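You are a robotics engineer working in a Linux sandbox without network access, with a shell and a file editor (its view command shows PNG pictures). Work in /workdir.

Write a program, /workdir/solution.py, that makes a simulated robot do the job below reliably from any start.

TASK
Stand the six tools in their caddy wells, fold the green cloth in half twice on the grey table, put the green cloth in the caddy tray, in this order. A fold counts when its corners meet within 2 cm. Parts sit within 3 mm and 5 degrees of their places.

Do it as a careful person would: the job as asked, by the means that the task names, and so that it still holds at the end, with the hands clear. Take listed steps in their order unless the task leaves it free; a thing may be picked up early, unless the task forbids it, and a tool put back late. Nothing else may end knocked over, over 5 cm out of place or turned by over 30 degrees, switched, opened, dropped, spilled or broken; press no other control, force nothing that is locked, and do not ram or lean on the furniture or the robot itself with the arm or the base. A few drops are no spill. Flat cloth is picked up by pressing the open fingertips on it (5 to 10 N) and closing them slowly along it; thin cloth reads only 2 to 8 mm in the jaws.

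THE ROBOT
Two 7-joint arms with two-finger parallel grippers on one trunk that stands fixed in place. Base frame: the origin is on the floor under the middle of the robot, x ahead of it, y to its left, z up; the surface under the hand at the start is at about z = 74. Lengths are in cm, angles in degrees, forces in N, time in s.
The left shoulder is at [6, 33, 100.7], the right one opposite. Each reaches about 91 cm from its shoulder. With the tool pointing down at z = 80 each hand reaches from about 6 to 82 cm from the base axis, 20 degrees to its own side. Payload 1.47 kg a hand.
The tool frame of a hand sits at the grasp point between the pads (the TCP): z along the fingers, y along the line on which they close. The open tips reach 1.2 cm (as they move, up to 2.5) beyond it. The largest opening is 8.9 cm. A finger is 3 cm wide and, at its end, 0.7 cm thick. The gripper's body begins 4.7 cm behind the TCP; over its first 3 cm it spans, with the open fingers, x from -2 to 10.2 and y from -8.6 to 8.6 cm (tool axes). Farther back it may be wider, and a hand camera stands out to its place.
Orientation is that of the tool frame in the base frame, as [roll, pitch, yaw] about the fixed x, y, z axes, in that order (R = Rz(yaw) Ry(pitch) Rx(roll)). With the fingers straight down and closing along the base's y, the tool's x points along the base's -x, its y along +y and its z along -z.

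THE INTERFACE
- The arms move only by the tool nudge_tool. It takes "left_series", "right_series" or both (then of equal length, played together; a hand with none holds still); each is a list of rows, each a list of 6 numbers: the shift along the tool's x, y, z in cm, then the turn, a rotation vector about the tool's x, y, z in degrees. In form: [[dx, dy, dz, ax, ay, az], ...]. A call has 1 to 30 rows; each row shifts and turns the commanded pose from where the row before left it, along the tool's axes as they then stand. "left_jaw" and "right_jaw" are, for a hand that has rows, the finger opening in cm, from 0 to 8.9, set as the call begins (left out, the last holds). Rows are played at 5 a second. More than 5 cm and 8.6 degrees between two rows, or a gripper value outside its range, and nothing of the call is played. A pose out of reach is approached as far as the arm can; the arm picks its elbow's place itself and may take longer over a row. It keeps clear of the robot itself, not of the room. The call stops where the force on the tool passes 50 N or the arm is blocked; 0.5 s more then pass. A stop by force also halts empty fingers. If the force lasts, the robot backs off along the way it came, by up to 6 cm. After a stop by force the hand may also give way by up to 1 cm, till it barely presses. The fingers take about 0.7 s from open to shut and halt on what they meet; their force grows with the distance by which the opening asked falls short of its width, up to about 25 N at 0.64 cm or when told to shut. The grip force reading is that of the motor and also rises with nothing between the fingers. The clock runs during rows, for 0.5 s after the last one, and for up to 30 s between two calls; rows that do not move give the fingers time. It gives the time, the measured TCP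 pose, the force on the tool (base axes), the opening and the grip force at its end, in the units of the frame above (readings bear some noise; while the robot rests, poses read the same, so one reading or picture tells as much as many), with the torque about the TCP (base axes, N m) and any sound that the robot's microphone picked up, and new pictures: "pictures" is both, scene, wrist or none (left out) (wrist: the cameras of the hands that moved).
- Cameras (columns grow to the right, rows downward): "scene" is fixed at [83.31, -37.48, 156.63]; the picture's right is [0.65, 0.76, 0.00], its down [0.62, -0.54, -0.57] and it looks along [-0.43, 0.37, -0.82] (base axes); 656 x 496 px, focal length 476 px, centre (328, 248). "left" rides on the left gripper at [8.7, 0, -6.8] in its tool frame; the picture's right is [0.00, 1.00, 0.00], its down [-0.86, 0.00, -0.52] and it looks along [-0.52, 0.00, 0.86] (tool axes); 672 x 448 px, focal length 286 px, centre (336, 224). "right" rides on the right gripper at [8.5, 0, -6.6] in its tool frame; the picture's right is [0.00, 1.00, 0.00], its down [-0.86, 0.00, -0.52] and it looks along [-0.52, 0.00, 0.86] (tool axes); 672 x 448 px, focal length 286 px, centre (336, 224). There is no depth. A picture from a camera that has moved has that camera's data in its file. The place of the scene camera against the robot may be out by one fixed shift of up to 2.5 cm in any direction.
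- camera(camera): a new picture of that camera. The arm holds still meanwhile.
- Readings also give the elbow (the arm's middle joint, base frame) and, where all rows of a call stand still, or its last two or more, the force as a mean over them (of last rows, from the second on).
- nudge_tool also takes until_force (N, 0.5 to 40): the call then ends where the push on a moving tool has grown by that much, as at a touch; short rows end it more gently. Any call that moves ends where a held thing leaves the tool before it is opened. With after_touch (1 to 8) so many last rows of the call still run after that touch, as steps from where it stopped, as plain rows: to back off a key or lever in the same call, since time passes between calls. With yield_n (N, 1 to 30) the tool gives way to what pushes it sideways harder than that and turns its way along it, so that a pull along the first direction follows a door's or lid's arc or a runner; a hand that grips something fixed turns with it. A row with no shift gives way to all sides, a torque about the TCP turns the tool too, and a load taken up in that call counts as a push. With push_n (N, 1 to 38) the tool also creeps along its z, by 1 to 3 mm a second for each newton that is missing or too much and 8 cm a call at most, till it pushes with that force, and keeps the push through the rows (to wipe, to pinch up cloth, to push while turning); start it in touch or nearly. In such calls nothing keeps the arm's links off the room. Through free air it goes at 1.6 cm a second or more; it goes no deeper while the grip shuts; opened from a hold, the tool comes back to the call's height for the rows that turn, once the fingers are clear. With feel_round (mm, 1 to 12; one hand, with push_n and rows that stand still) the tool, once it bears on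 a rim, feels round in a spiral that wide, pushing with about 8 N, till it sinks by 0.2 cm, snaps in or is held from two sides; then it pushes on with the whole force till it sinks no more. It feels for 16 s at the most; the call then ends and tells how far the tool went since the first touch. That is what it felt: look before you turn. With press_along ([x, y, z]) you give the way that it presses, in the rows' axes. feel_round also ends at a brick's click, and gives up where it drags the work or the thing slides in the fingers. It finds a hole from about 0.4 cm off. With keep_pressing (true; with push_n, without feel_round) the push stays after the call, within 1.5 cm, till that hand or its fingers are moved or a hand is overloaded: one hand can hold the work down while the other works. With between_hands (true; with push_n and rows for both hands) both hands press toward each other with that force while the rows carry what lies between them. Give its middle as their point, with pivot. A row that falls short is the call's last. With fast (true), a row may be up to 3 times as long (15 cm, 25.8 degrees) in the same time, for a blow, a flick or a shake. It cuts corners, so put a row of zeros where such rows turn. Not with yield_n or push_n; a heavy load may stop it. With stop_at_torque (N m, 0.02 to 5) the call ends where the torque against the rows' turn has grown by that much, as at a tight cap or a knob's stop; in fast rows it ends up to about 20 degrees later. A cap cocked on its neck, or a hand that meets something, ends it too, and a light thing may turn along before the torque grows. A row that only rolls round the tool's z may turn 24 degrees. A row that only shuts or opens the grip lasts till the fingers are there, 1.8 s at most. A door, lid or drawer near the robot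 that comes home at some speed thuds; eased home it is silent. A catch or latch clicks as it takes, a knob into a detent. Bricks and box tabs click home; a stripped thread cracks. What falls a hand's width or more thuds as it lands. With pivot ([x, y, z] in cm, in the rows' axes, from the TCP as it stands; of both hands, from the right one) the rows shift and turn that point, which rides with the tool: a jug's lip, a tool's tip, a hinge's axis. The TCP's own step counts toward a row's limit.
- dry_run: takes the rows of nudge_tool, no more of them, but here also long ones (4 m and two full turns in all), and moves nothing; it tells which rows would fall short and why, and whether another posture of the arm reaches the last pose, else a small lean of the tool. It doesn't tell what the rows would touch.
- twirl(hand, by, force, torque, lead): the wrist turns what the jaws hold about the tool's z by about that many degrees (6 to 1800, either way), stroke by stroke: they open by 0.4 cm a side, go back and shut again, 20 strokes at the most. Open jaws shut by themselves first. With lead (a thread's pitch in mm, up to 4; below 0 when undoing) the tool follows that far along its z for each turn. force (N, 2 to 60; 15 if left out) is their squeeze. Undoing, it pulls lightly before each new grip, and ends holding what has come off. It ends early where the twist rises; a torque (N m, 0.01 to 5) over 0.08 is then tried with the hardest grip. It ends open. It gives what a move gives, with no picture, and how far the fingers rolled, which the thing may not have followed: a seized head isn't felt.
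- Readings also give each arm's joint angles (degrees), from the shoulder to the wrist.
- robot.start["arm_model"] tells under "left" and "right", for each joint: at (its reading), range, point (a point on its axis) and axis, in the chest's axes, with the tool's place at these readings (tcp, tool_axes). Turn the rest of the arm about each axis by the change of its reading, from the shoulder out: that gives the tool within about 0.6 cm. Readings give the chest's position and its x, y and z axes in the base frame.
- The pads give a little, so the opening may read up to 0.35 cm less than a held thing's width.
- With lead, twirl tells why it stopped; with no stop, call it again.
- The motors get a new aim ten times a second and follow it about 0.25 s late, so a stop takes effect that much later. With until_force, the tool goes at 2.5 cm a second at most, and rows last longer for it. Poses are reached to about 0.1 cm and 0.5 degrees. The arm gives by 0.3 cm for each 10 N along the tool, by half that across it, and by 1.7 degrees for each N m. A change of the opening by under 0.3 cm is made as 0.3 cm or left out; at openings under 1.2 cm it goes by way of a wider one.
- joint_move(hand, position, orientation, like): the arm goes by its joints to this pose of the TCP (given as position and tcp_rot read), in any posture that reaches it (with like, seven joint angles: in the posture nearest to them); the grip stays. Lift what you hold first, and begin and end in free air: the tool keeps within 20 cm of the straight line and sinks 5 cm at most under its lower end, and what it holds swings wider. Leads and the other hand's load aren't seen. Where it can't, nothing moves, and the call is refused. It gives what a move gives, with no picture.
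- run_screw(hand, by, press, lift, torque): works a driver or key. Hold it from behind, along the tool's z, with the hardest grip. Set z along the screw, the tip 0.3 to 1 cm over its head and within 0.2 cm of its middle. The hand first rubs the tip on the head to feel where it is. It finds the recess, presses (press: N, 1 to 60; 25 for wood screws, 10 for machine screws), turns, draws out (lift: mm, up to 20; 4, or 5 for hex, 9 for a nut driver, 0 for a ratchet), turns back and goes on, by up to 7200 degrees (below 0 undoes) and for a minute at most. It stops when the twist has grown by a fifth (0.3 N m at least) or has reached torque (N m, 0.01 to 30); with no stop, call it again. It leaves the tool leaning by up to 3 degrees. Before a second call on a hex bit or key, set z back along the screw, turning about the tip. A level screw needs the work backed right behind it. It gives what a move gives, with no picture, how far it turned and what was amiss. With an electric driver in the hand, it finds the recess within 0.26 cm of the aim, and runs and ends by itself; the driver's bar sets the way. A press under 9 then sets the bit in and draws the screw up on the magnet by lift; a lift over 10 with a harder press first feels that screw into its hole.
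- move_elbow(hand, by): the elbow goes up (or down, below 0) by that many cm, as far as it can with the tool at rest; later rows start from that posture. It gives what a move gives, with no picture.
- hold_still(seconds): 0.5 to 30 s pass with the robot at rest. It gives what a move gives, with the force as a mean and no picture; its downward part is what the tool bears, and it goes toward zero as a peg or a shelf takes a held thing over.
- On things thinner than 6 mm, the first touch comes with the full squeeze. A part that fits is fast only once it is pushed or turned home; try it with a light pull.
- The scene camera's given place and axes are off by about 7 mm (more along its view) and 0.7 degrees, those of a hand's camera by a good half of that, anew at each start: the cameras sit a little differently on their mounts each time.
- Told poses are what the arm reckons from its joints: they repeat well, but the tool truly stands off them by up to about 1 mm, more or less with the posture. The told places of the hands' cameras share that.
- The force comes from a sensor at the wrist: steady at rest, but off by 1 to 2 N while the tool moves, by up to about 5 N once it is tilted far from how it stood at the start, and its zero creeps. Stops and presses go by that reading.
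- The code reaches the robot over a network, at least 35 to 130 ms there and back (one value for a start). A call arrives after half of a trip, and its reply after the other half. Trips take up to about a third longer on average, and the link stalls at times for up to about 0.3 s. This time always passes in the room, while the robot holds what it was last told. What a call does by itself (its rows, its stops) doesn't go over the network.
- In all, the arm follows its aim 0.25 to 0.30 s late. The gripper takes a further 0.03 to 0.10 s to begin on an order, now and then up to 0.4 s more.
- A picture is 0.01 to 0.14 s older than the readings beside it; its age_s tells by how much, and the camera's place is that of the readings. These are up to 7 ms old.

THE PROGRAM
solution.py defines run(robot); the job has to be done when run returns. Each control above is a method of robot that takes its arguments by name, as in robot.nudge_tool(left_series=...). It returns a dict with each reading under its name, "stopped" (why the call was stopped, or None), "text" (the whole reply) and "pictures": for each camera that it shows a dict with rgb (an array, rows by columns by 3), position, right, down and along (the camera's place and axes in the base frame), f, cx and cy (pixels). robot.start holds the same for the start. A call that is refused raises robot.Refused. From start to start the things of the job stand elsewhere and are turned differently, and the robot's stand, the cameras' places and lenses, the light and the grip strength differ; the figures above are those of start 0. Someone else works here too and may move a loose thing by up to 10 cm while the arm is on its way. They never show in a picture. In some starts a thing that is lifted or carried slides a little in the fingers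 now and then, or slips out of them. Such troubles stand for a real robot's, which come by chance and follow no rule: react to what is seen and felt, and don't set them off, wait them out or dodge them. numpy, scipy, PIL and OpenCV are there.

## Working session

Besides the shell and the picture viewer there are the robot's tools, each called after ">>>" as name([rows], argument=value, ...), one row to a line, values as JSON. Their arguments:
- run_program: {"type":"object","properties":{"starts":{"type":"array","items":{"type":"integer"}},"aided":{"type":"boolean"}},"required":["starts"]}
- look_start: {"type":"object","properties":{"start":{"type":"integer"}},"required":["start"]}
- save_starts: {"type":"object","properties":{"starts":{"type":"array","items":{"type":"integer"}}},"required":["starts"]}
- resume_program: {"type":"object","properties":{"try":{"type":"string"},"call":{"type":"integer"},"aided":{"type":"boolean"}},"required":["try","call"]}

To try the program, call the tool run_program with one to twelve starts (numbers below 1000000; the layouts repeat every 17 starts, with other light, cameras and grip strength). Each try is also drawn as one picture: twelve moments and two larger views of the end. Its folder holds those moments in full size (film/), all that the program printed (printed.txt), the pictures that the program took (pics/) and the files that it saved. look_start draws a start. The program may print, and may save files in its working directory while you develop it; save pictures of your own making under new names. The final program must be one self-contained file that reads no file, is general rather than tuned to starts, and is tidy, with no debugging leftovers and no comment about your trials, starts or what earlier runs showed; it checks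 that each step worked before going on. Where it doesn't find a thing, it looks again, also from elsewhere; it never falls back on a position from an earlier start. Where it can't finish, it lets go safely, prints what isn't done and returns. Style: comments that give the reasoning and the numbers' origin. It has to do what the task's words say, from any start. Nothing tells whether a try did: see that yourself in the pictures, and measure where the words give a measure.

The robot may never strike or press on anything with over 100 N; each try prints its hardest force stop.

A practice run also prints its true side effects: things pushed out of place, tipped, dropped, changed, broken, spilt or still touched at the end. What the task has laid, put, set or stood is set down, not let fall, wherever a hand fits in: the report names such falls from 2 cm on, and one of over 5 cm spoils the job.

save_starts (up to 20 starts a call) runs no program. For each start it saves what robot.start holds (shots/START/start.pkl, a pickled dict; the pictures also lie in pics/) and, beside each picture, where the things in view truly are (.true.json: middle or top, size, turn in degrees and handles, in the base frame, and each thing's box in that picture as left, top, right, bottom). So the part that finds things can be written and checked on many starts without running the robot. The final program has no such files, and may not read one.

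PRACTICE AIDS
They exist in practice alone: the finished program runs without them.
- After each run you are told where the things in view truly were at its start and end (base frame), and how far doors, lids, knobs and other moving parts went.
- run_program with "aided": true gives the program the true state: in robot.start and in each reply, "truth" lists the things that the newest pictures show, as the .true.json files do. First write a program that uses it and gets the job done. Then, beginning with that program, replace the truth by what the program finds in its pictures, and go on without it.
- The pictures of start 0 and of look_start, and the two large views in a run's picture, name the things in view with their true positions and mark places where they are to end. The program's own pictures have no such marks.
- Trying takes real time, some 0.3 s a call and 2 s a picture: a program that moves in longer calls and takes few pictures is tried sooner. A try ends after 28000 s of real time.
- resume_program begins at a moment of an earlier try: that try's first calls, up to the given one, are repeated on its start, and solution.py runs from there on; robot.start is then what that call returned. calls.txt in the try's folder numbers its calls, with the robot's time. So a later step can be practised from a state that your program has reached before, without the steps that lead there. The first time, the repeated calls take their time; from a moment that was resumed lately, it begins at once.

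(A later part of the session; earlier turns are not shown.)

```bash
cd /workdir && cat src/cloth_do.py
```

```text
# ---------------------------------------------------------------------------
# Handling the cloth
# ---------------------------------------------------------------------------

AHEAD = np.array([1.0, 0.0])
RIGHT = np.array([0.0, -1.0])
LAY_YAWS = {"left": (0, 180), "right": (-330, -160)}  # the cameras keep off the caddy
STAND_BY = pose((34, 14), 102, 90)


class ClothHands:
    """Pinching, carrying and letting go, in the free part of the table to the right of the caddy."""

    def __init__(self, place):
        self.place, self.arms = place, place.arms
        self.held = {}  # for each hand that holds the cloth, the opening from which it pinched
        self.measure_room()
        self.where = np.array([45.0, self.line - 18])  # where to look for the cloth
        self.laid_at = None                            # the x of the side that was held last

    def measure_room(self):
        """The cloth is laid ahead of x = start and to the right of y = line.

        The left hand has to pass the caddy 3 cm inside that line, leaning over it where its arm is too short.
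        """
        place = self.place
        corners = place.caddy.corners()
        rim = np.vstack([np.linspace(a, b, 20) for a, b in zip(corners, np.roll(corners, 1, axis=0))])
        self.balls = np.vstack([np.c_[on_level(rim, RIM - 0.5), np.full(len(rim), 0.5)]]
                               + [tool.balls() for tool in place.tools if tool.foot is not None])
        self.start = max(place.table.near + 4, 25)
        self.line = min(corners[:, 1].min() - 2.8, -11)
        while min(hand_clearance(in_reach("left", pose((x, self.line - 3), TABLE + 1, yaw)), 3, self.balls)
                  for x in self.start + np.arange(0, 36, 2) for yaw in (0, 90, 180)) < 1.2:
            self.line -= 0.5
        log('work area', self.start, self.line)  # DEV

    def look(self, folds=0):
        """The cloth's outline from straight above, by the right hand's camera; whole, if that can be had."""
        place, z = self.place, (112.0, 104.0, 98.0)[folds]
        elsewhere = [(45, self.line - 22), place.caddy.middle, (62, self.line - 22), (42, self.line - 45)]
        for attempt in range(6):
            for hand in HANDS:
                if self.arms.reading[hand + "_joint angles"][5] < -20:  # the wrist has flipped over
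                    place.straighten(hand)
                    place.park(hand)
            outside = place.caddy.outside(self.where)
            if outside < 6 or self.where[1] > -12:
                place.park("left")
            elif self.arms.pose("left")[1] < STAND_BY[1] - 3:
                place.go(left=place.way_to("left", STAND_BY))
            view = place.look("right", aimed(on_level(self.where, TABLE), z, -180, tilt=18, off=17))
            outline = Outline(view, (TABLE if outside > 0 else FLOOR) + 0.12 * 2 ** folds)
            if outline.area > 40:
                self.where = outline.middle
                if outline.whole or attempt >= 2:
                    return outline
                z = min(z + 6, 118)
            elif elsewhere:
                self.where, z = np.array(elsewhere.pop(0)), 114
        raise GiveUp("I can't find the cloth")

    def was_held(self, point):
        return self.laid_at is not None and abs(point[0] - self.laid_at) < 6

    def pinch_pose(self, hand, point, closing, opening, partner=None, level=TABLE, shift=(0, 0)):
        """The best pose for a pinch at the point that closes along the heading: its merit, and the pose.

        Out of easy reach the hand leans, but only about the closing line, so that both fingers
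        bear on the cloth; they do so with their inner corners then. `partner` is the other
        hand's point, and `shift` how far this one is to slide.
        """
        side = towards(closing + 90)
        side *= np.sign(side @ (point - SHOULDER[hand][:2]))
        options = []
        for turn in (90, -90):
            yaw, room = free_yaw(hand, point, closing + turn)
            for lean in range(0, 30, 2):
                p = pose(point + 1.3 * min(lean / 6, 1) * side, level, yaw, lean * side)
                if reach_left_over(hand, p) > 1:
                    break
            way = np.linspace(p, p + pose(shift, 0, 0), 1 + int(np.linalg.norm(shift)))
            clearance = min(hand_clearance(q, opening, self.balls) for q in way)
            merit = -0.08 * lean - 0.15 * max(35 - room, 0) - 10 * max(0.8 - clearance, 0)
            merit -= 5 * max(1 - reach_left_over(hand, p), 0) + 5 * max(1 - self.place.table.inside(point), 0)
            merit -= 2 * max(18.5 - dist(point - 8.6 * towards(yaw), SHOULDER[OTHER[hand]][:2]), 0)  # the camera's room
            if partner is not None:
                # Neither the camera nor the forearm may come near the other hand.
                merit -= 0.4 * max(19 - dist(point - 8 * towards(yaw), partner), 0)
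                arm = np.linspace(SHOULDER[hand][:2], point, 20)
                merit -= 0.7 * max(15 - np.linalg.norm(arm - partner, axis=1).min(), 0)
                yaw += wrap(-90 - heading(SIDE[hand] * (partner - point)))
            # To come side by side with the other, the hand shouldn't have to twist the cloth.
            options.append((merit - 0.01 * abs(yaw - np.clip(yaw, *LAY_YAWS[hand])), p))
        return max(options, key=lambda option: option[0])

    def touch_down(self, poses, before, opening):
        """Set the open fingers on the cloth at the poses (by hand), if it still lies as the outline `before` shows."""
        place = self.place
        between, ways = np.mean([p[:2] for p in poses.values()], axis=0), {}
        for hand, p in poses.items():
            # Two hands do their turning 7 cm farther out, where their cameras can't meet.
            out = pose(p[:2] + 7 * unit(p[:2] - between), CLEAR, p[3], p[4:])
            way = place.way_to(hand, out)
            ways[hand] = [in_reach(hand, q, 1) for q in (way[0], way[-1], at_height(p, CLEAR), at_height(p, TABLE + 11))]
        place.go(**ways, jaw=opening, rest=1, look=True)
        for hand, p in poses.items():
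            log('  same', hand, before.agreement(Outline(place.view(hand), before.z), p[:2]))  # DEV
            if before.agreement(Outline(place.view(hand), before.z), p[:2]) < 0.75:
                raise Setback("the cloth isn't where it was")
        DEV_pinch(self, poses)  # DEV
        self.sink(poses, opening)

    def sink(self, poses, opening):
        arms = self.arms
        over = {hand: at_height(p, p[2] + 2.5) for hand, p in poses.items()}
        arms.move(**over, jaw=opening, step=1.5, until_force=4)
        if any(dist(arms.pose(hand)[:2], p[:2]) > 0.6 or arms.pose(hand)[2] > p[2] + 3.5 for hand, p in over.items()):
            raise Setback("a hand doesn't get to the cloth")
        arms.move(**{hand: at_height(p, p[2] - 0.5) for hand, p in poses.items()}, step=0.45, until_force=3)

    def slide(self, shifts, push):
        """Move the hands over the table while they press on it."""
        self.arms.move(**{hand: self.arms.pose(hand) + pose(shift, 0, 0) for hand, shift in shifts.items()},
                       step=0.6, push_n=push)

    def pinch(self, poses, before, tries, slack=None, slowly=False):
        """Pinch the cloth up, with each (opening, push) of the tries in turn till the fingers hold it.

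        Empty fingers shut to under 0.15 cm; cloth keeps them 0.2 or more apart.
        With `slack`, each hand first slides that far.
        """
        arms = self.arms
        self.touch_down(poses, before, tries[0][0])
        for attempt, (opening, push) in enumerate(tries):
            if attempt:
                self.sink(poses, opening)
            arms.stay(poses, 2, push_n=push)
            if slack:
                self.slide({hand: slack[hand] for hand in poses}, push)
            for jaw in (*np.arange(opening - 0.5, 1.4, -0.5 if slowly else -OPEN)[not slowly:], 0):
                arms.stay(poses, 1, jaw=jaw, push_n=push)
            log('  GRIP', opening, push, *[arms.gap(hand) for hand in poses])  # DEV
            missed = {hand: p for hand, p in poses.items() if arms.gap(hand) < 0.18}
            self.held.update({hand: opening for hand in poses if hand not in missed})
            if missed:
                # Opened on the cloth, the fingers spread out again what they've gathered.
                arms.stay(missed, 1, jaw=opening, push_n=push)
            arms.move(**{hand: at_height(arms.pose(hand), p[2] + 1.5) for hand, p in poses.items()}, step=1)
            poses = missed
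            if not missed:
                return
        if self.held:
            self.press_open(6)
        self.rise(missed)
        raise Setback("the fingers missed the cloth")

    def carry(self, **move):
        """A move with the cloth in the fingers."""
        self.place.go(**move)
        self.check_grip()

    def check_grip(self):
        if any(self.arms.gap(hand) < 0.09 for hand in self.held):
            raise Setback("the cloth slipped out")

    def rise(self, hands):
        self.arms.move(**{hand: in_reach(hand, self.arms.pose(hand) + pose((0, 0), 4, 0), 1) for hand in hands}, step=1.5)

    def release(self, way=np.zeros(2), opening=3.0):
        """Open, draw the fingers off the cloth along `way`, and rise."""
        hands, self.held = list(self.held), {}
        if hands:
            self.arms.stay(hands, jaw=opening)
            self.arms.move(**{hand: in_reach(hand, self.arms.pose(hand) + pose(way, 0.2, 0), 1) for hand in hands}, step=1.5)
            self.rise(hands)

    def press_open(self, push, strokes=None):
        """Let go by undoing the pinch: the fingers open while they bear on the cloth, and may stroke it flat."""
        arms, held = self.arms, self.held
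        arms.move(**{hand: at_height(arms.pose(hand), TABLE - 0.5) for hand in held}, step=0.45, until_force=1.5)
        arms.stay(held, 1, push_n=push)
        arms.stay(held, 1, jaw=max(held.values()), push_n=push)
        self.held = {}
        if strokes:
            self.slide(strokes, 2)
        self.rise(held)

    def put_down(self):
        """After a setback: set down what is still held, so that it doesn't fall, and let go."""
        arms, ways = self.arms, {}
        for hand in self.held:
            p = arms.pose(hand)
            if p[2] > TABLE + 4 and arms.gap(hand) > 0.09:
                xy = np.array([self.start + 6, self.line - 5 - 15 * (hand == "right" and len(ways))])
                high = TABLE + 44 if self.place.caddy.outside(p[:2]) < 4 else p[2]
                # It sinks with a drag toward the robot, so that it isn't crumpled.
                ways[hand] = [in_reach(hand, pose(*way, p[3]))
                              for way in ((p, high), (xy + 20 * AHEAD + 3 * RIGHT, high), (xy, TABLE + 2))]
                self.where, self.laid_at = xy + 10 * AHEAD, None
        if len(ways) == 1:
            empty = OTHER[next(iter(ways))]
            arms.move(**{empty: self.place.way_to(empty, PARKED[empty])})
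        if ways:
            arms.move(**ways, step=3)
        self.release()

    def lift_side_by_side(self, x, y, z, spare):
        """Bring the left hand up to x, y, z and the right one beside it, `spare` closer; returns their yaws."""
        left, right = self.arms.pose("left"), self.arms.pose("right")
        apart, turn = dist(left[:2], right[:2]), wrap(-90 - heading(right[:2] - left[:2]))
        yaws = {hand: np.clip(p[3] + turn, *LAY_YAWS[hand]) for hand, p in zip(HANDS, (left, right))}
        ways = {"left": [], "right": []}
        for share, rise in ((0, 0.3), (0.25, 0.7), (0.5, 1), (0.75, 1), (1, 1)):
            xy = left[:2] + share * ((x, y) - left[:2])
            # The robot keeps its hands 19.5 cm apart.
            reach = max(apart - spare, min(apart, 20)) * towards(-90 - (1 - share) * turn)
            for hand, p, point in zip(HANDS, (left, right), (xy, xy + reach)):
                there = pose(point, p[2] + rise * (z - p[2]), p[3] + share * (yaws[hand] - p[3]))
                ways[hand].append(in_reach(hand, there))
        self.carry(**ways, step=3, rest=1)
        return yaws

    def lay(self, ends, yaws, way, path, step):
        """Carry the cloth along a path of (distance from the hands' ends along `way`, height, lean)."""
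        ways = {hand: [in_reach(hand, pose(xy + on * way, z, yaws[hand], -lean * way)) for on, z, lean in path]
                for hand, xy in ends.items()}
        self.carry(**{hand: poses[0] for hand, poses in ways.items()}, step=3, rest=2)
        DEV_hang(self, path[0][1] < TABLE + 20)  # DEV
        self.carry(**{hand: poses[1:] for hand, poses in ways.items()}, step=step)

    def shift_into_reach(self, outline, point):
        """The least shift of the cloth, on the free table, that lets the left hand work upright at the point."""
        shifts = np.array(list(itertools.product(np.arange(-30, 31, 1.5), repeat=2)))
        edge, there = outline.points[::10] + shifts[:, None], point + shifts
        swept = np.min([self.place.caddy.outside(edge - share * shifts[:, None]).min(axis=1) for share in (0, 0.3, 0.6)], axis=0)
        trouble = np.maximum([np.linalg.norm(there - SHOULDER["left"][:2], axis=1) - 70,
                              5 - self.place.caddy.outside(there),
                              30 * (min(2, self.place.caddy.outside(outline.points).min()) - swept),
                              3 * (2 - self.place.table.inside(edge).min(axis=1)),
                              3 * (edge[..., 0].max(axis=1) - self.start - 42)], 0)
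        return shifts[np.argmin(np.linalg.norm(shifts, axis=1) + 4 * trouble.sum(axis=0))]

    def drag(self, outline, shift):
        """Slide the cloth over the table under two fingers, which press near the edge that leads."""
        way, options = unit(shift), []
        for on, aside in itertools.product(np.arange(-4, 24, 1.5), (0, -3, 3)):
            point = outline.centre + on * way + aside * across(way)
            if outline.covers(point + 2.8 * towards(np.arange(0, 360, 45)).T).all():
                options.append((on - abs(aside), point))
        for _, point in sorted(options, key=lambda option: -option[0]):
            merit, p = self.pinch_pose("right", point, heading(way) + 90, 3, shift=shift)
            if merit > -3:
                log('  DRAG', shift)  # DEV
                self.touch_down({"right": p}, outline, 3)
                self.arms.stay(["right"], 2, push_n=5)
                self.slide({"right": shift}, 5)
                self.rise(["right"])
                self.where, self.laid_at = outline.middle + shift, self.laid_at and self.laid_at + shift[0]
                return True
        return False


# ---------------------------------------------------------------------------
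# Spreading the cloth
#
# Cloth that hangs and is then laid down with a drag lies flat, and its own
# corners trail. So the heap is lifted by two tips and laid, then by the side
# that trailed, till it lies open.
# ---------------------------------------------------------------------------
< truncated lines 273-332 >
...random.default_rng(0)
        self.widest, self.luck, self.drags = 0.0, 0.0, 0

    def step(self, outline):
        """Lay the cloth out once more, or first bring it to where both hands can."""
        # Lays that open it no further may keep the same fold in it, so then the choice is varied.
        self.luck = 0.0 if outline.area > self.widest + 30 else min(self.luck + 0.25, 1.5)
        self.widest = max(self.widest, outline.area)
        hold, poses, shift = self.choose(outline)
        self.drags = self.drags + 1 if shift is not None else 0
        if shift is not None and self.hands.drag(outline, shift):
            return
        if shift is not None or hold is None:
            self.fetch(outline)
        else:
            self.lay_out(outline, hold, poses)

    def choose(self, outline):
        """The hold that promises most, its poses, and the shift that the cloth needs first, if any."""
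        hands, options = self.hands, []
        on_caddy = hands.place.caddy.outside(outline.points).min() < -3
        for a, b in itertools.permutations([] if on_caddy else outline.corners, 2):
            if dist(a.point, b.point) > 19 and abs(wrap(heading(b.point - a.point) + 100)) < 100:
                hold = Hold(hands, outline, a, b)
                worth = hold.worth + self.luck * self.chance.normal()
                least, ease, poses = hold.plan()
                if least > -4:
                    options.append((worth + ease, hold, poses, None))
                if ease < -2 and self.drags < 2:
                    shift = hands.shift_into_reach(outline, poses["left"][:2])
                    least, ease, poses = hold.plan(shift)
                    if least > -4 and np.linalg.norm(shift) > 2:
                        options.append((worth + ease - 1.5 - 0.05 * np.linalg.norm(shift), hold, poses, shift))
        for o in sorted(options, key=lambda o: -o[0])[:3]: log('  hold', '%.1f' % o[0], o[1].tips['left'].point, o[1].tips['right'].point, o[1].by_side, '%.1f' % o[1].worth, o[3])  # DEV
        return max(options, key=lambda option: option[0], default=(0, None, None, None))[1:]

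    def lay_out(self, outline, hold, poses):
        """Hang the cloth taut between the hands and lay it away from the robot or toward it."""
        hands, arms = self.hands, self.arms
        if hold.by_side:
            # The inner fingers would pull the edge taut between them and slip, so it's given slack.
            hands.pinch(poses, outline, ((3.2, 6), (4.2, 8)), slack={hand: 1.2 * SIDE[hand] * hold.along for hand in HANDS})
        else:
            hands.pinch(poses, outline, ON_A_HEAP)
        overhang = 5.2 if hold.by_side else 3.0
        # Held by a side it's laid the same way up, else that side would stay turned over.
        way = -1 if hold.by_side and hold.inward @ across(hold.along) > 0 else 1
        y = hands.line - overhang
        yaws = hands.lift_side_by_side(hands.start + (4 if way > 0 else 22), y, TABLE + 35, 0.5 if hold.by_side else 2)
        wide = arms.pose("right")
        wide[1] = y - 44
        arms.move(right=wide, step=0.35, until_force=1.5)
        hands.check_grip()
        apart = dist(arms.pose("left")[:3], arms.pose("right")[:3]) - 0.6
        # Held along a side it hangs 30 cm deep, held across (38 cm apart) 22 cm. Then it
        # will lie as a triangle, and the left hand has to get at its corner again.
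        hang = np.interp(apart, (31, 38), (29.5, 23))
        way = -1 if apart > 28.5 else way
        way = getattr(self, 'force_way', None) or way  # DEV
        log('STRETCH', apart, arms.gap('left'), arms.gap('right'), way, 'side' if hold.by_side else 'tips')  # DEV
        x = hands.start + (hang + 4) * (way > 0)
        path = [(-hang - 4, hang + 2), (-hang - 1, hang - 1), (-hang / 2, hang / 2 - 0.5), (0, 3.3)]
        ends = {"left": np.array([x, y]), "right": np.array([x, y - apart])}
        hands.lay(ends, yaws, way * AHEAD, [(on, TABLE + z, 0) for on, z in path], step=2.5)
        # Each corner sticks down out of its pinch. It's set down with a move toward the other hand, so that it's laid outward.
        landing = ((SWAY, {"left": 0.8, "right": 3.3}), (0, {"left": 0.6, "right": 0.6}))
        hands.carry(**{hand: [in_reach(hand, pose(ends[hand] + sway * RIGHT, TABLE + z[hand], yaws[hand])) for sway, z in landing]
                       for hand in HANDS}, step=1)
        hands.press_open(3, {hand: 1.5 * way * AHEAD - SIDE[hand] * (overhang - 2.7) * RIGHT for hand in HANDS})
        hands.where, hands.laid_at = np.array([x - way * hang / 2, y - apart / 2]), x

    def fetch(self, outline):
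        """With the right hand alone, lift the cloth by a tip and draw it out toward the left hand."""
        hands, caddy, options = self.hands, self.hands.place.caddy, []
        spots = [(tip.point + 3 * tip.inward, tip.inward, min(tip.doubt, 3)) for tip in outline.corners]
        spots += [(edge + 3 * unit(outline.centre - edge), outline.centre - edge, 6) for edge in outline.points[::20]]
        for point, inward, doubt in spots:
            level = caddy.level(point)
            if outline.covers(point) and all(caddy.level(point + 3 * way) == level for way in towards(np.arange(0, 360, 45)).T):
                for turn in (90, 50, 130):
                    merit, p = hands.pinch_pose("right", point, heading(inward) + turn, 4.2, level=level)
                    if merit > -4:
                        options.append((merit - doubt + 0.5 * self.chance.normal(), p))
        if not options:
            raise GiveUp("I can't get at the cloth")
        p = max(options, key=lambda option: option[0])[1]
        log('  FETCH')  # DEV
        hands.place.park("left")
        hands.pinch({"right": p}, outline, ON_A_HEAP)
        # By a corner it hangs 42 cm deep.
        hands.carry(right=in_reach("right", at_height(p, TABLE + 45)), step=3)
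        end = np.array([hands.start + 7, hands.line - 4])
        hands.lay({"right": end}, {"right": np.clip(p[3], -300, -240)}, -RIGHT,
                  [(-40, TABLE + 45, 0), (-40, TABLE + 39, 0), (-20, TABLE + 17, 0), (-2, TABLE + 2, 0), (0, TABLE + 1, 0)], step=3)
        hands.press_open(3)
        hands.where, hands.laid_at, self.widest = end + 18 * RIGHT, None, 0.0


# ---------------------------------------------------------------------------
# Folding the cloth and putting it in the tray
#
# Lifted by its middle line, the cloth's halves hang together; laid down with a
# drag, their corners trail together.
# ---------------------------------------------------------------------------

STEPS = 40


class ClothWork:
    def __init__(self, place):
        self.place, self.arms = place, place.arms
        self.hands = ClothHands(place)
        self.spreading = Spreading(self.hands)
        self.folds, self.fold_way = 0, RIGHT  # the folds made so far, and the way that the last one faces
        self.allowed = 0.9                    # the flaw (cm) with which the cloth counts as lying open

    def middle_line(self, outline):
        """The middles of the left and right sides, if the cloth lies open."""
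        if outline.area < 0.92 * CLOTH ** 2:
            return None
        box = outline.box(RIGHT)
        log('  square', np.array([heading(box.way), box.length, box.width, box.misfit]), *DEV_square(self, box.middle, box.way))  # DEV
        if max(abs(box.length - CLOTH), abs(box.width - CLOTH)) > 1.5 or box.misfit > 2.5:
            return None
        # A corner that is turned over is blunt, or it shortens a side, as a ripple does.
        corners, blunt = map(np.array, zip(*(box.corner(*ends) for ends in ((-1, -1), (-1, 1), (1, 1), (1, -1)))))
        sides = np.linalg.norm(corners - np.roll(corners, -1, axis=0), axis=1)
        log('   flaw', sides, blunt, self.allowed)  # DEV
        if max(CLOTH - sides.min(), 1.3 * blunt.max()) > self.allowed:
            self.allowed += 0.2
            return None
        ends = []
        for side, (near, far) in ((-1, corners[:2, 1]), (1, corners[:1:-1, 1])):
            # Ripples lie where it was held, so the middle is reckoned from the end that trailed.
            held = sum(end * self.hands.was_held(box.to_base((0, end * box.width / 2))) for end in (-1, 1))
            along = (near + far) / 2 + 0.3 + 0.45 * held * max(CLOTH - (far - near), 0)
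            ends.append(box.to_base((box.edge(0, side, along, 2.5), along)))
        return ends

    def lay_fold(self, ends, yaws, way):
        """Lay the hanging halves along `way`, so that the hands end at `ends`, and let go.

        They hang 14 cm. An 8 cm drag on their edges turns both backward, and the lean tips the fold over forward.
        """
        path = ((-26, 17.5, 0), (-25, 14.2, 0), (-17, 12.3, 0), (-13.5, 11, 0), (-2, 1.8, 20), (0, 0.8, 20))
        self.hands.lay(ends, yaws, way, [(on, TABLE + z, lean) for on, z, lean in path], step=2)
        self.hands.release(2.5 * way, opening=1.5)
        self.hands.where, self.hands.laid_at = np.mean(list(ends.values()), axis=0) - 7 * way, None
        self.folds, self.fold_way = self.folds + 1, way

    def fold_once(self, outline, ends):
        """Both hands lift the middle line by its ends."""
        hands, line = self.hands, unit(ends[1] - ends[0])
        merits, poses = zip(*(hands.pinch_pose(hand, end + 1.3 * SIDE[hand] * line, heading(line) + 90, 4.5, other)
                              for hand, end, other in zip(HANDS, ends, ends[::-1])))
        log('  fold merits', merits)  # DEV
        if min(merits) < -2.5:
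            shift = hands.shift_into_reach(outline, ends[0])
            if np.linalg.norm(shift) < 1 or not hands.drag(outline, shift):
                self.spreading.step(outline)
            return
        self.allowed += 1  # a pinch that misses leaves a harmless ripple
        hands.pinch(dict(zip(HANDS, poses)), outline, [FOLD1], slowly=True)
        self.allowed -= 1
        apart = dist(self.arms.pose("left")[:2], self.arms.pose("right")[:2]) - 0.2
        x, y = max(hands.start + 6, 39 + 0.4 * (hands.line + 11)), hands.line - 3
        yaws = hands.lift_side_by_side(x + 26, y, TABLE + 17.5, spare=0.2)
        self.lay_fold({"left": np.array([x, y]), "right": np.array([x, y - apart])}, yaws, -AHEAD)
        hands.laid_at = x

    def fold_again(self, outline, box):
        """The doubled cloth is stiff enough to hang square from one pinch in its middle.

        There the fingers would often slide the upper layer alone. At the fold they get both,
        so a pinch there first raises a ridge across the cloth, and then the ridge is taken.
        """
        hands, arms = self.hands, self.arms
        way = across(box.way) * np.sign(across(box.way) @ RIGHT)
        middle = box.middle + BIAS * way
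        at_fold = middle + (box.length / 2 - 1.2) * box.way
        p = hands.pinch_pose("right", at_fold, heading(way), RIDGE)[1]
        DEV_catch(self, box, None)  # DEV
        hands.pinch({"right": p}, outline, [(RIDGE, 6)], slowly=True)
        DEV_catch(self, box, 'ridge')  # DEV
        arms.stay(["right"], jaw=4.5)
        # The ridge sinks toward the open edge, and the hand leans to stand square to it.
        arms.move(right=[pose(middle, TABLE + z, p[3], LEAN * box.way) for z in (1.5, HOVER)], step=1.5, look=True)
        arms.stay(["right"], 1, jaw=0)
        log('  GRIP', RIDGE, LEAN, arms.gap('right'))  # DEV
        hands.carry(right=pose(middle, TABLE + 3, p[3], LEAN * box.way), step=1)
        DEV_catch(self, box, 'squeeze')  # DEV
        hands.carry(right=pose(middle, TABLE + 17.5, p[3]), step=2)
        self.lay_fold({"right": box.middle + 15 * way}, {"right": p[3]}, way)

    def put_in_tray(self, outline, box):
        """Lift the folded cloth by its last fold, which holds all four layers, and lay it in the tray."""
        place, hands, caddy = self.place, self.hands, self.place.caddy
        tray = caddy.to_base(TRAY_MIDDLE)
        # One finger stands 5 cm in from the fold and the other on the table beside it.
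        point = box.to_base((box.edge(0, 1, 0, 3) - 2.3, 0))
        # It hangs 13 cm deep and is drawn in over a wall, which turns its lower edge back as the table would.
        path = ((-12.5, 17.5), (-12.5, 14.2), (-6, 12), (3, 3.8), (5.6, 2.8), (5, 1.3))
        options = []
        for drawn, turn in itertools.product(caddy.yaw + np.array([0, 90, 180]), (90, -90)):
            grip_yaw, grip_room = free_yaw("right", point, heading(box.way) + turn)
            yaw, room = free_yaw("right", tray, drawn + turn)
            poses = [in_reach("right", pose(tray + on * towards(drawn), FLOOR + z, yaw), 1.5) for on, z in path]
            clearance = min(hand_clearance(p, 6, hands.balls) for p in poses + [at_height(poses[-1], FLOOR)])
            merit = 3 * min(clearance, 0.6) + 0.1 * (min(room, 35) + min(grip_room, 35)) - 0.003 * abs(yaw - grip_yaw)
            options.append((merit - 0.2 * np.linalg.norm(poses[-1][4:]), pose(point, TABLE, grip_yaw), poses, towards(drawn)))
        log('  tray merits', np.array([o[0] for o in options]))  # DEV
        _, grip, poses, way = max(options, key=lambda option: option[0])
        place.park("left")
        hands.pinch({"right": grip}, outline, ((6, 6), (6.5, 8)))
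        high = CLEAR + 14
        hands.carry(right=[at_height(grip, TABLE + 3), pose(point - 8 * box.way, TABLE + 18, grip[3])], step=2)
        hands.carry(right=[at_height(self.arms.pose("right"), high), in_reach("right", at_height(poses[0], high)), poses[0]],
                    step=2.5, turn=5, rest=2, look=True)
        log('** hang', DEV_meet(self))  # DEV
        hands.carry(right=poses[1:], step=1.5)
        hands.press_open(6)
        hands.where, self.fold_way = tray, way

    def well_folded(self, box):
        """Corners that don't meet make the outline longer than half the cloth, or less square."""
        return box.length < 17 and abs(box.width - (31.7, 16)[self.folds - 1]) < 1 and box.misfit < 1.6

    def run(self):
        for _ in range(STEPS):
            try:
                outline = self.hands.look(self.folds)
                box = outline.box(self.fold_way)
                DEV_state(self, outline, box)  # DEV
                if self.folds and not self.well_folded(box):
                    self.folds = 0
                elif self.folds == 2 and self.place.caddy.outside(box.middle) < 0:
                    return
                elif self.folds == 2:
                    self.put_in_tray(outline, box)
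                elif self.folds == 1:
                    self.fold_again(outline, box)
                elif (ends := self.middle_line(outline)) is not None:
                    self.fold_once(outline, ends)
                else:
                    self.spreading.step(outline)
            except Setback as setback:
                log('SETBACK', setback)  # DEV
                self.hands.put_down()
        raise GiveUp("the cloth won't lie as it should")
```

```bash
cd /workdir && sed -n 270,335p src/cloth_do.py && cat src/cloth_see.py src/work.py
```

```text
# corners trail. So the heap is lifted by two tips and laid, then by the side
# that trailed, till it lies open.
# ---------------------------------------------------------------------------

# A finger that stands on a thick part keeps the other off the cloth, so each try is wider and harder.
ON_A_HEAP = ((3.5, 6), (4.5, 10), (6, 12))


class Hold:
    """A way to take the cloth with both hands: at two tips of its outline, or by the straight side between them."""

    def __init__(self, hands, outline, a, b):
        self.hands, self.tips = hands, {"left": a, "right": b}
        self.apart, self.along = dist(a.point, b.point), unit(b.point - a.point)
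        self.edge, self.inward = outline.between(a, b)
        bulge = np.abs((self.edge - a.point) @ self.inward).max()
        self.by_side = 26 < self.apart < CLOTH + 2.5 and bulge < 2.2
        # Best is one whole side of the cloth; a tip that was held last may be only a fold.
        self.worth = 0.15 * min(self.apart, 2 * CLOTH - self.apart)
        self.worth += self.by_side * (2 + 2 * np.exp(-((self.apart - CLOTH) / 2.5) ** 2 - (bulge / 2) ** 2))
        self.worth -= sum(0.7 * min(tip.doubt, 3) + 1.5 * hands.was_held(tip.point) for tip in (a, b))
        if self.by_side and outline.area > 0.85 * CLOTH ** 2:
            # An edge that is turned in opens only where it trails, so the cloth is held across its shorter way.
            self.worth += np.clip(CLOTH - 0.5 - Box(outline.points, self.inward).length, 0, 1.5)

    def plan(self, shift=np.zeros(2)):
        """How easy the harder pinch and both are, and their poses, were the cloth shifted so."""
        find = self.side_pose if self.by_side else self.tip_pose
        merits, poses = zip(*(find(hand, self.tips[hand], self.tips[OTHER[hand]], shift) for hand in HANDS))
        return min(merits), sum(merits), dict(zip(HANDS, poses))

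    def tip_pose(self, hand, tip, other, shift):
        """A pinch just inside a tip, best with its crease nearly along the line that halves the tip.

        A crease across the tip stays in the cloth as a dog-ear, so such a pinch is set deeper.
        """
        options = []
        for turn in (25, -25, 0, 45, -45, 70, -70, 90):
            depth = np.clip(0.6 + 1.9 / np.tan(np.radians(tip.angle / 2)), 2.7 + abs(turn) / 60, 4.3)
            merit, p = self.hands.pinch_pose(hand, tip.point + depth * tip.inward + shift, heading(tip.inward) + 90 + turn,
                                             3.5, other and other.point + 3 * other.inward + shift)
            options.append((merit - 1.5 * ((abs(turn) - 20) / 70) ** 2, p))
        return max(options, key=lambda option: option[0])

    def side_pose(self, hand, tip, other, shift):
        """A pinch that closes along the edge, so that it doesn't turn the edge in, and spares the corner.

        The two are 23 cm apart; a sharp tip is made of two layers and gets the wider berth.
        """
        onward = SIDE[hand] * self.along
        inset = (self.apart - 23) * np.clip(0.5 + (other.angle - tip.angle) / 250, 0.35, 0.65)
        on_edge = self.edge[np.abs((self.edge - tip.point) @ onward - inset) < 1.5].mean(axis=0) + shift
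        for depth in (0.8, 1.8):
            merit, p = self.hands.pinch_pose(hand, on_edge + depth * self.inward, heading(onward), 3.2, on_edge + 23 * onward)
            if np.linalg.norm(p[4:]) < 3 or p[4:] @ self.inward > 0:
                break
        return merit, p


class Spreading:
    def __init__(self, hands):
        self.hands, self.arms = hands, hands.arms
        self.chance = np.random.default_rng(0)
        self.widest, self.luck, self.drags = 0.0, 0.0, 0

    def step(self, outline):


# ---------------------------------------------------------------------------
# Seeing the cloth
# ---------------------------------------------------------------------------

CLOTH = 31.5   # the side of the square cloth, measured lying flat
SPACING = 0.1  # cm between the points of an outline


def greenness(view):
    """About 0.33 on the cloth, 0.17 where it shines, and near 0 on grey and on teal."""
    r, g, b = cv2.split(cv2.GaussianBlur(view.rgb, (0, 0), 0.8))
    return (g - np.maximum(r, b)) / (g + 0.12)


def fit_line(points):
    middle = points.mean(axis=0)
    direction = np.linalg.svd(points - middle, full_matrices=False)[2][0]
    return middle, direction * np.sign(direction @ (points[-1] - points[0]))


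def crossing(a, u, b, v):
    return a + u * ((b - a) @ across(v)) / (u @ across(v))


class Corner:
    """A jutting point of the cloth's outline, with the two edges that run from it."""

    def __init__(self, outline, index):
        steps = np.arange(int(36 / SPACING))
        count = len(outline.points)
        lines, self.lengths, wobble = [], [], 0.0
        for way in (1, -1):
            arm = outline.points[(index + way * steps) % count]
            seen = outline.seen[(index + way * steps) % count]
            middle, direction = fit_line(arm[4:26])
            wobble = max(wobble, np.std((arm[4:26] - middle) @ across(direction)))
            lines.append((middle, direction))
            self.lengths.append(self._straight_length(arm, seen))
        self.edges = [direction for _, direction in lines]
        self.angle = np.degrees(np.arccos(np.clip(self.edges[0] @ self.edges[1], -1, 1)))
        self.inward = unit(self.edges[0] + self.edges[1])
        self.index, self.point = index, outline.points[index]
        meeting = crossing(*lines[0], *lines[1]) if 25 < self.angle < 150 else self.point
        blunt = dist(meeting, self.point)
        if blunt < 0.5:
            self.point = meeting
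        # A corner of the cloth itself that lies flat is square, sharp and straight-edged;
        # what a fold makes of the outline seldom is all three. Under 1 is a sure one.
        self.doubt = np.linalg.norm([(self.angle - 90) / 9, blunt / 0.55, wobble / 0.06])

    @staticmethod
    def _straight_length(arm, seen):
        """How far the outline runs on without a bend."""
        end = 10
        while end + 5 < len(arm) and seen[end:end + 5].all():
            chord = arm[end + 5] - arm[3]
            if np.abs((arm[3:end + 5] - arm[3]) @ across(unit(chord))).max() > 0.12 + 0.028 * np.linalg.norm(chord):
                break
            end += 5
        return dist(arm[end], arm[0])


class Box:
    """A rectangle round an outline's points, leaving out the few that jut most. Its length lies along `way`."""

    def __init__(self, points, way):
        self.way, self.axes = way, np.array([way, across(way)])
        low, high = np.percentile(points @ self.axes.T, (7, 93), axis=0)
        self.middle, self.size = (low + high) / 2 @ self.axes, high - low
        self.length, self.width = self.size
        self.points = (points - self.middle) @ self.axes.T
        self.off = np.abs((np.abs(self.points) - self.size / 2).max(axis=1))
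        self.misfit = self.off.max()

    def to_base(self, local):
        return self.middle + np.asarray(local, float) @ self.axes

    def edge(self, axis, end, round_about, within, at=None):
        """Where the outline truly crosses that axis at one end (1 or -1), by a line through a stretch of it."""
        out, along = self.points[:, axis], self.points[:, 1 - axis]
        stretch = (end * out > 0) & (np.abs(along - round_about) < within)
        return np.polyval(np.polyfit(along[stretch], out[stretch], 1), round_about if at is None else at)

    def corner(self, *ends):
        """Where the two sides at a corner would meet, and how far short of that the cloth ends."""
        at = np.array(ends) * self.size / 2
        meeting = np.array([self.edge(k, ends[k], at[1 - k] - 6 * ends[1 - k], 3, at[1 - k]) for k in (0, 1)])
        return meeting, np.linalg.norm(self.points - meeting, axis=1).min()


class Outline:
    """The edge of the largest green patch in a view, as it lies on the level z."""

    def __init__(self, view, z):
        self.view, self.z = view, z
        self.green = greenness(view)
        fine = cv2.resize(self.green, None, fx=3, fy=3, interpolation=cv2.INTER_LINEAR) > 0.14
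        contours = cv2.findContours(fine.astype(np.uint8), cv2.RETR_EXTERNAL, cv2.CHAIN_APPROX_NONE)[0]
        self.area, self.corners, self.whole = 0.0, [], False
        if not contours or max(map(cv2.contourArea, contours)) < 9 * 300:
            return
        points = view.on_plane((max(contours, key=cv2.contourArea)[:, 0] - 1) / 3, z)
        points = ndimage.gaussian_filter1d(points, 2.0, axis=0, mode="wrap")
        run = np.r_[0, np.cumsum(np.linalg.norm(np.diff(points, axis=0), axis=1))]
        self.points = np.column_stack([np.interp(np.arange(0, run[-1], SPACING), run, c) for c in points.T])
        x, y = self.points.T
        self.area = (x @ np.roll(y, -1) - y @ np.roll(x, -1)) / 2
        if self.area < 0:
            self.points, self.area = self.points[::-1], -self.area
        self.middle = (self.points.min(axis=0) + self.points.max(axis=0)) / 2
        moments = cv2.moments(self.points.astype(np.float32))
        self.centre = np.array([moments["m10"], moments["m01"]]) / moments["m00"]

        # The edge isn't the cloth's own at the picture's border or beside the black fingers.
        pixels = view.pixels(on_level(self.points, z))
        black = (cv2.blur(view.rgb.max(axis=2), (3, 3)) < 0.3) & (self.green < 0.1)
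        black = cv2.morphologyEx(black.astype(np.uint8), cv2.MORPH_OPEN, np.ones((5, 5)))
        self.seen = view.inside(pixels) & (sample(cv2.dilate(black, np.ones((9, 9))), pixels) == 0)
        self.whole = self.seen.mean() > 0.99

        ahead = np.roll(self.points, -18, axis=0) - self.points
        behind = self.points - np.roll(self.points, 18, axis=0)
        bend = wrap(heading(ahead.T) - heading(behind.T))
        clear = ndimage.minimum_filter1d(self.seen, 31, mode="wrap")
        peaks = (bend == ndimage.maximum_filter1d(bend, 31, mode="wrap")) & (bend > 35) & clear
        self.corners = [Corner(self, i) for i in np.flatnonzero(peaks)]

    def covers(self, points):
        """For each point on the table, whether the cloth lies there."""
        return sample(self.green, self.view.pixels(on_level(points, self.z))) > 0.14

    def agreement(self, other, point):
        """The share of the spots round the point, as far as the other outline's view shows them, on which both agree."""
        spots = point + np.array(list(itertools.product(np.arange(-4, 4.1, 0.5), repeat=2)))
        pixels = other.view.pixels(on_level(spots, self.z))
        spots = spots[other.view.inside(pixels) & (sample(other.view.clear, pixels) > 0.5)]
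        return np.mean(self.covers(spots) == other.covers(spots))

    def between(self, a, b):
        """The edge from one corner to another, the shorter way round, and the way into the cloth from it."""
        steps = int(wrap(b.index - a.index, len(self.points)))
        edge = self.points[(a.index + np.sign(steps) * np.arange(abs(steps))) % len(self.points)]
        return edge, np.sign(steps) * across(unit(b.point - a.point))

    def box(self, way):
        """The rectangle that fits the edge best, with its first axis about along `way`."""
        boxes = [Box(self.points, towards(heading(way) + turn)) for turn in np.arange(-44, 45, 4)]
        rough = min(boxes, key=lambda box: box.off.mean()).way
        boxes = [Box(self.points, towards(heading(rough) + turn)) for turn in np.arange(-3, 3.1, 0.5)]
        return min(boxes, key=lambda box: box.off.mean())


# ---------------------------------------------------------------------------
# The workplace: what is known of the things, and how to look at them
# ---------------------------------------------------------------------------

CLEAR = 88.0  # fingertips at this height pass over the tallest tool (85.2) and any heap of cloth
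PARKED = {"left": pose((30, 45), 104, 120), "right": pose((33, -47), 104, -150)}


class Workplace:
    def __init__(self, robot):
        self.arms = Arms(robot)
        self.mount = {hand: np.zeros(6) for hand in HANDS}
        self.table = Table()
        self.caddy = None
        self.tools = the_tools()

    def go(self, **move):
        """A move that is meant to touch nothing."""
        if not self.arms.move(**move):
            raise Setback(self.arms.reading["stopped"])
        for hand in HANDS:
            if hand in move and dist(self.arms.pose(hand)[:3], np.atleast_2d(move[hand])[-1, :3]) > 2.5:
                raise Setback(f"the {hand} arm doesn't get there")

    def way_to(self, hand, p):
        """The way to a pose: up, over and down."""
        here = self.arms.pose(hand)
        if dist(here[:2], p[:2]) < 1.5 and abs(here[3] - p[3]) < 10:
            return [p]
        up = at_height(here, max(here[2], CLEAR))
        if SIDE[hand] * here[1] < -15:
            up[0] = max(up[0], 33)  # straight up it would meet the other arm's shoulder
        return [up, at_height(p, max(p[2], CLEAR)), p]

    def park(self, hand):
        if dist(self.arms.pose(hand)[:3], PARKED[hand][:3]) > 3:
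            self.go(**{hand: self.way_to(hand, PARKED[hand])})

    def straighten(self, hand):
        """Bring an arm that has worked itself into a cramped posture back to the one in which it began."""
        arms, start = self.arms, self.arms.robot.start
        p = arms.pose(hand)
        away = p[:2] - SHOULDER[hand][:2]
        out = SHOULDER[hand][:2] + np.clip(np.linalg.norm(away), 42, 62) * unit(away)
        arms.move(**{hand: [pose(out, max(p[2], CLEAR), p[3]), pose(out, CLEAR + 10, p[3])]}, step=3)
        if arms.pose(hand)[2] > CLEAR + 4:
            arms.call("joint_move", hand=hand, position=[42, 28 * SIDE[hand], 106], orientation=[180, 0, 180],
                      like=list(start[hand + "_joint angles"]))

    def view(self, hand):
        """The picture that the hand's camera took at the end of the last move."""
        view = View(self.arms.reading["pictures"][hand], self.mount[hand])
        view.hide_fingers(self.arms.pose(hand)[:3], self.arms.tool_axes(hand), self.arms.gap(hand))
        return view

    def look(self, hand, p, jaw=OPEN):
        self.go(**{hand: self.way_to(hand, in_reach(hand, p))}, jaw=jaw, rest=1, look=True)
        return self.view(hand)

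    def find_caddy(self):
        """Look for the caddy, first where the left hand works best, then round that."""
        self.park("right")
        for target in ((46, 7), (46, -12), (46, 26), (62, 7), (34, 7), (46, 7)):
            view = self.look("left", aimed((*target, RIM), 109, 180, tilt=14))
            score, caddy = spot_caddy(view)
            log('spot', score, caddy and caddy.place)  # DEV
            if score > 0.42:
                self.caddy = caddy
                self.table.add(view, caddy)
                return
        raise GiveUp("I can't find the caddy")

    def calibrate(self, hand):
        """Find how the camera sits on the hand, from the caddy's edges as seen from all round.

        Its told place is off by more than the 1 mm of play that a tool has in its well.
        """
        for _ in range(4):
            self.park(OTHER[hand])
            wells = on_level(self.caddy.to_base((0, 7)), RIM)
            arm = heading(wells[:2] - SHOULDER[hand][:2])
            views, edges, caddies = [], [], []
            for turn, z, tilt, aside in ((70, 92, 0, 0), (180, 101, 20, 7), (180, 92, 0, -7), (290, 92, 0, 0)):
                yaw = arm + SIDE[hand] * turn
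                view = self.look(hand, aimed(wells + on_level(aside * towards(yaw + 90), 0), z, yaw, tilt))
                score, caddy = spot_caddy(view, self.caddy)
                if score < 0.3:
                    break
                self.table.add(view, caddy)
                caddy, found, _ = trace_caddy(view, caddy, np.zeros(6), 2.0)
                views.append(view), edges.append(found), caddies.append(caddy)
            else:
                caddy, mount, share = fit_caddy(views, edges, caddies[-1], np.zeros(6), 2.0)
                log('calibrated', hand, caddy.place, mount, share, self.table.near, self.table.left)  # DEV
                # Under half of the edges fit if the caddy was moved between the views.
                if share > 0.45:
                    self.caddy, self.mount[hand] = caddy, mount
                    return
            self.find_caddy()
        raise GiveUp("I can't see the caddy's edges well enough")

    def follow_caddy(self, hand, views):
        """Where the views show the caddy, if it's still near its known place."""
        mount, caddy = self.mount[hand], self.caddy
        for _ in range(2):
            traced = [trace_caddy(view, caddy, mount, 0.01) for view in views]
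            caddy, _, share = fit_caddy(views, [edges for _, edges, _ in traced], traced[0][0], mount, 0.01)
            score = np.mean([edge_score(view, caddy) for view in views])
            log('follow', caddy.place, share, score)  # DEV
            if share > 0.4 and score > 0.35:
                return caddy
            caddy = spot_caddy(views[0])[1] or self.caddy
        return None
```

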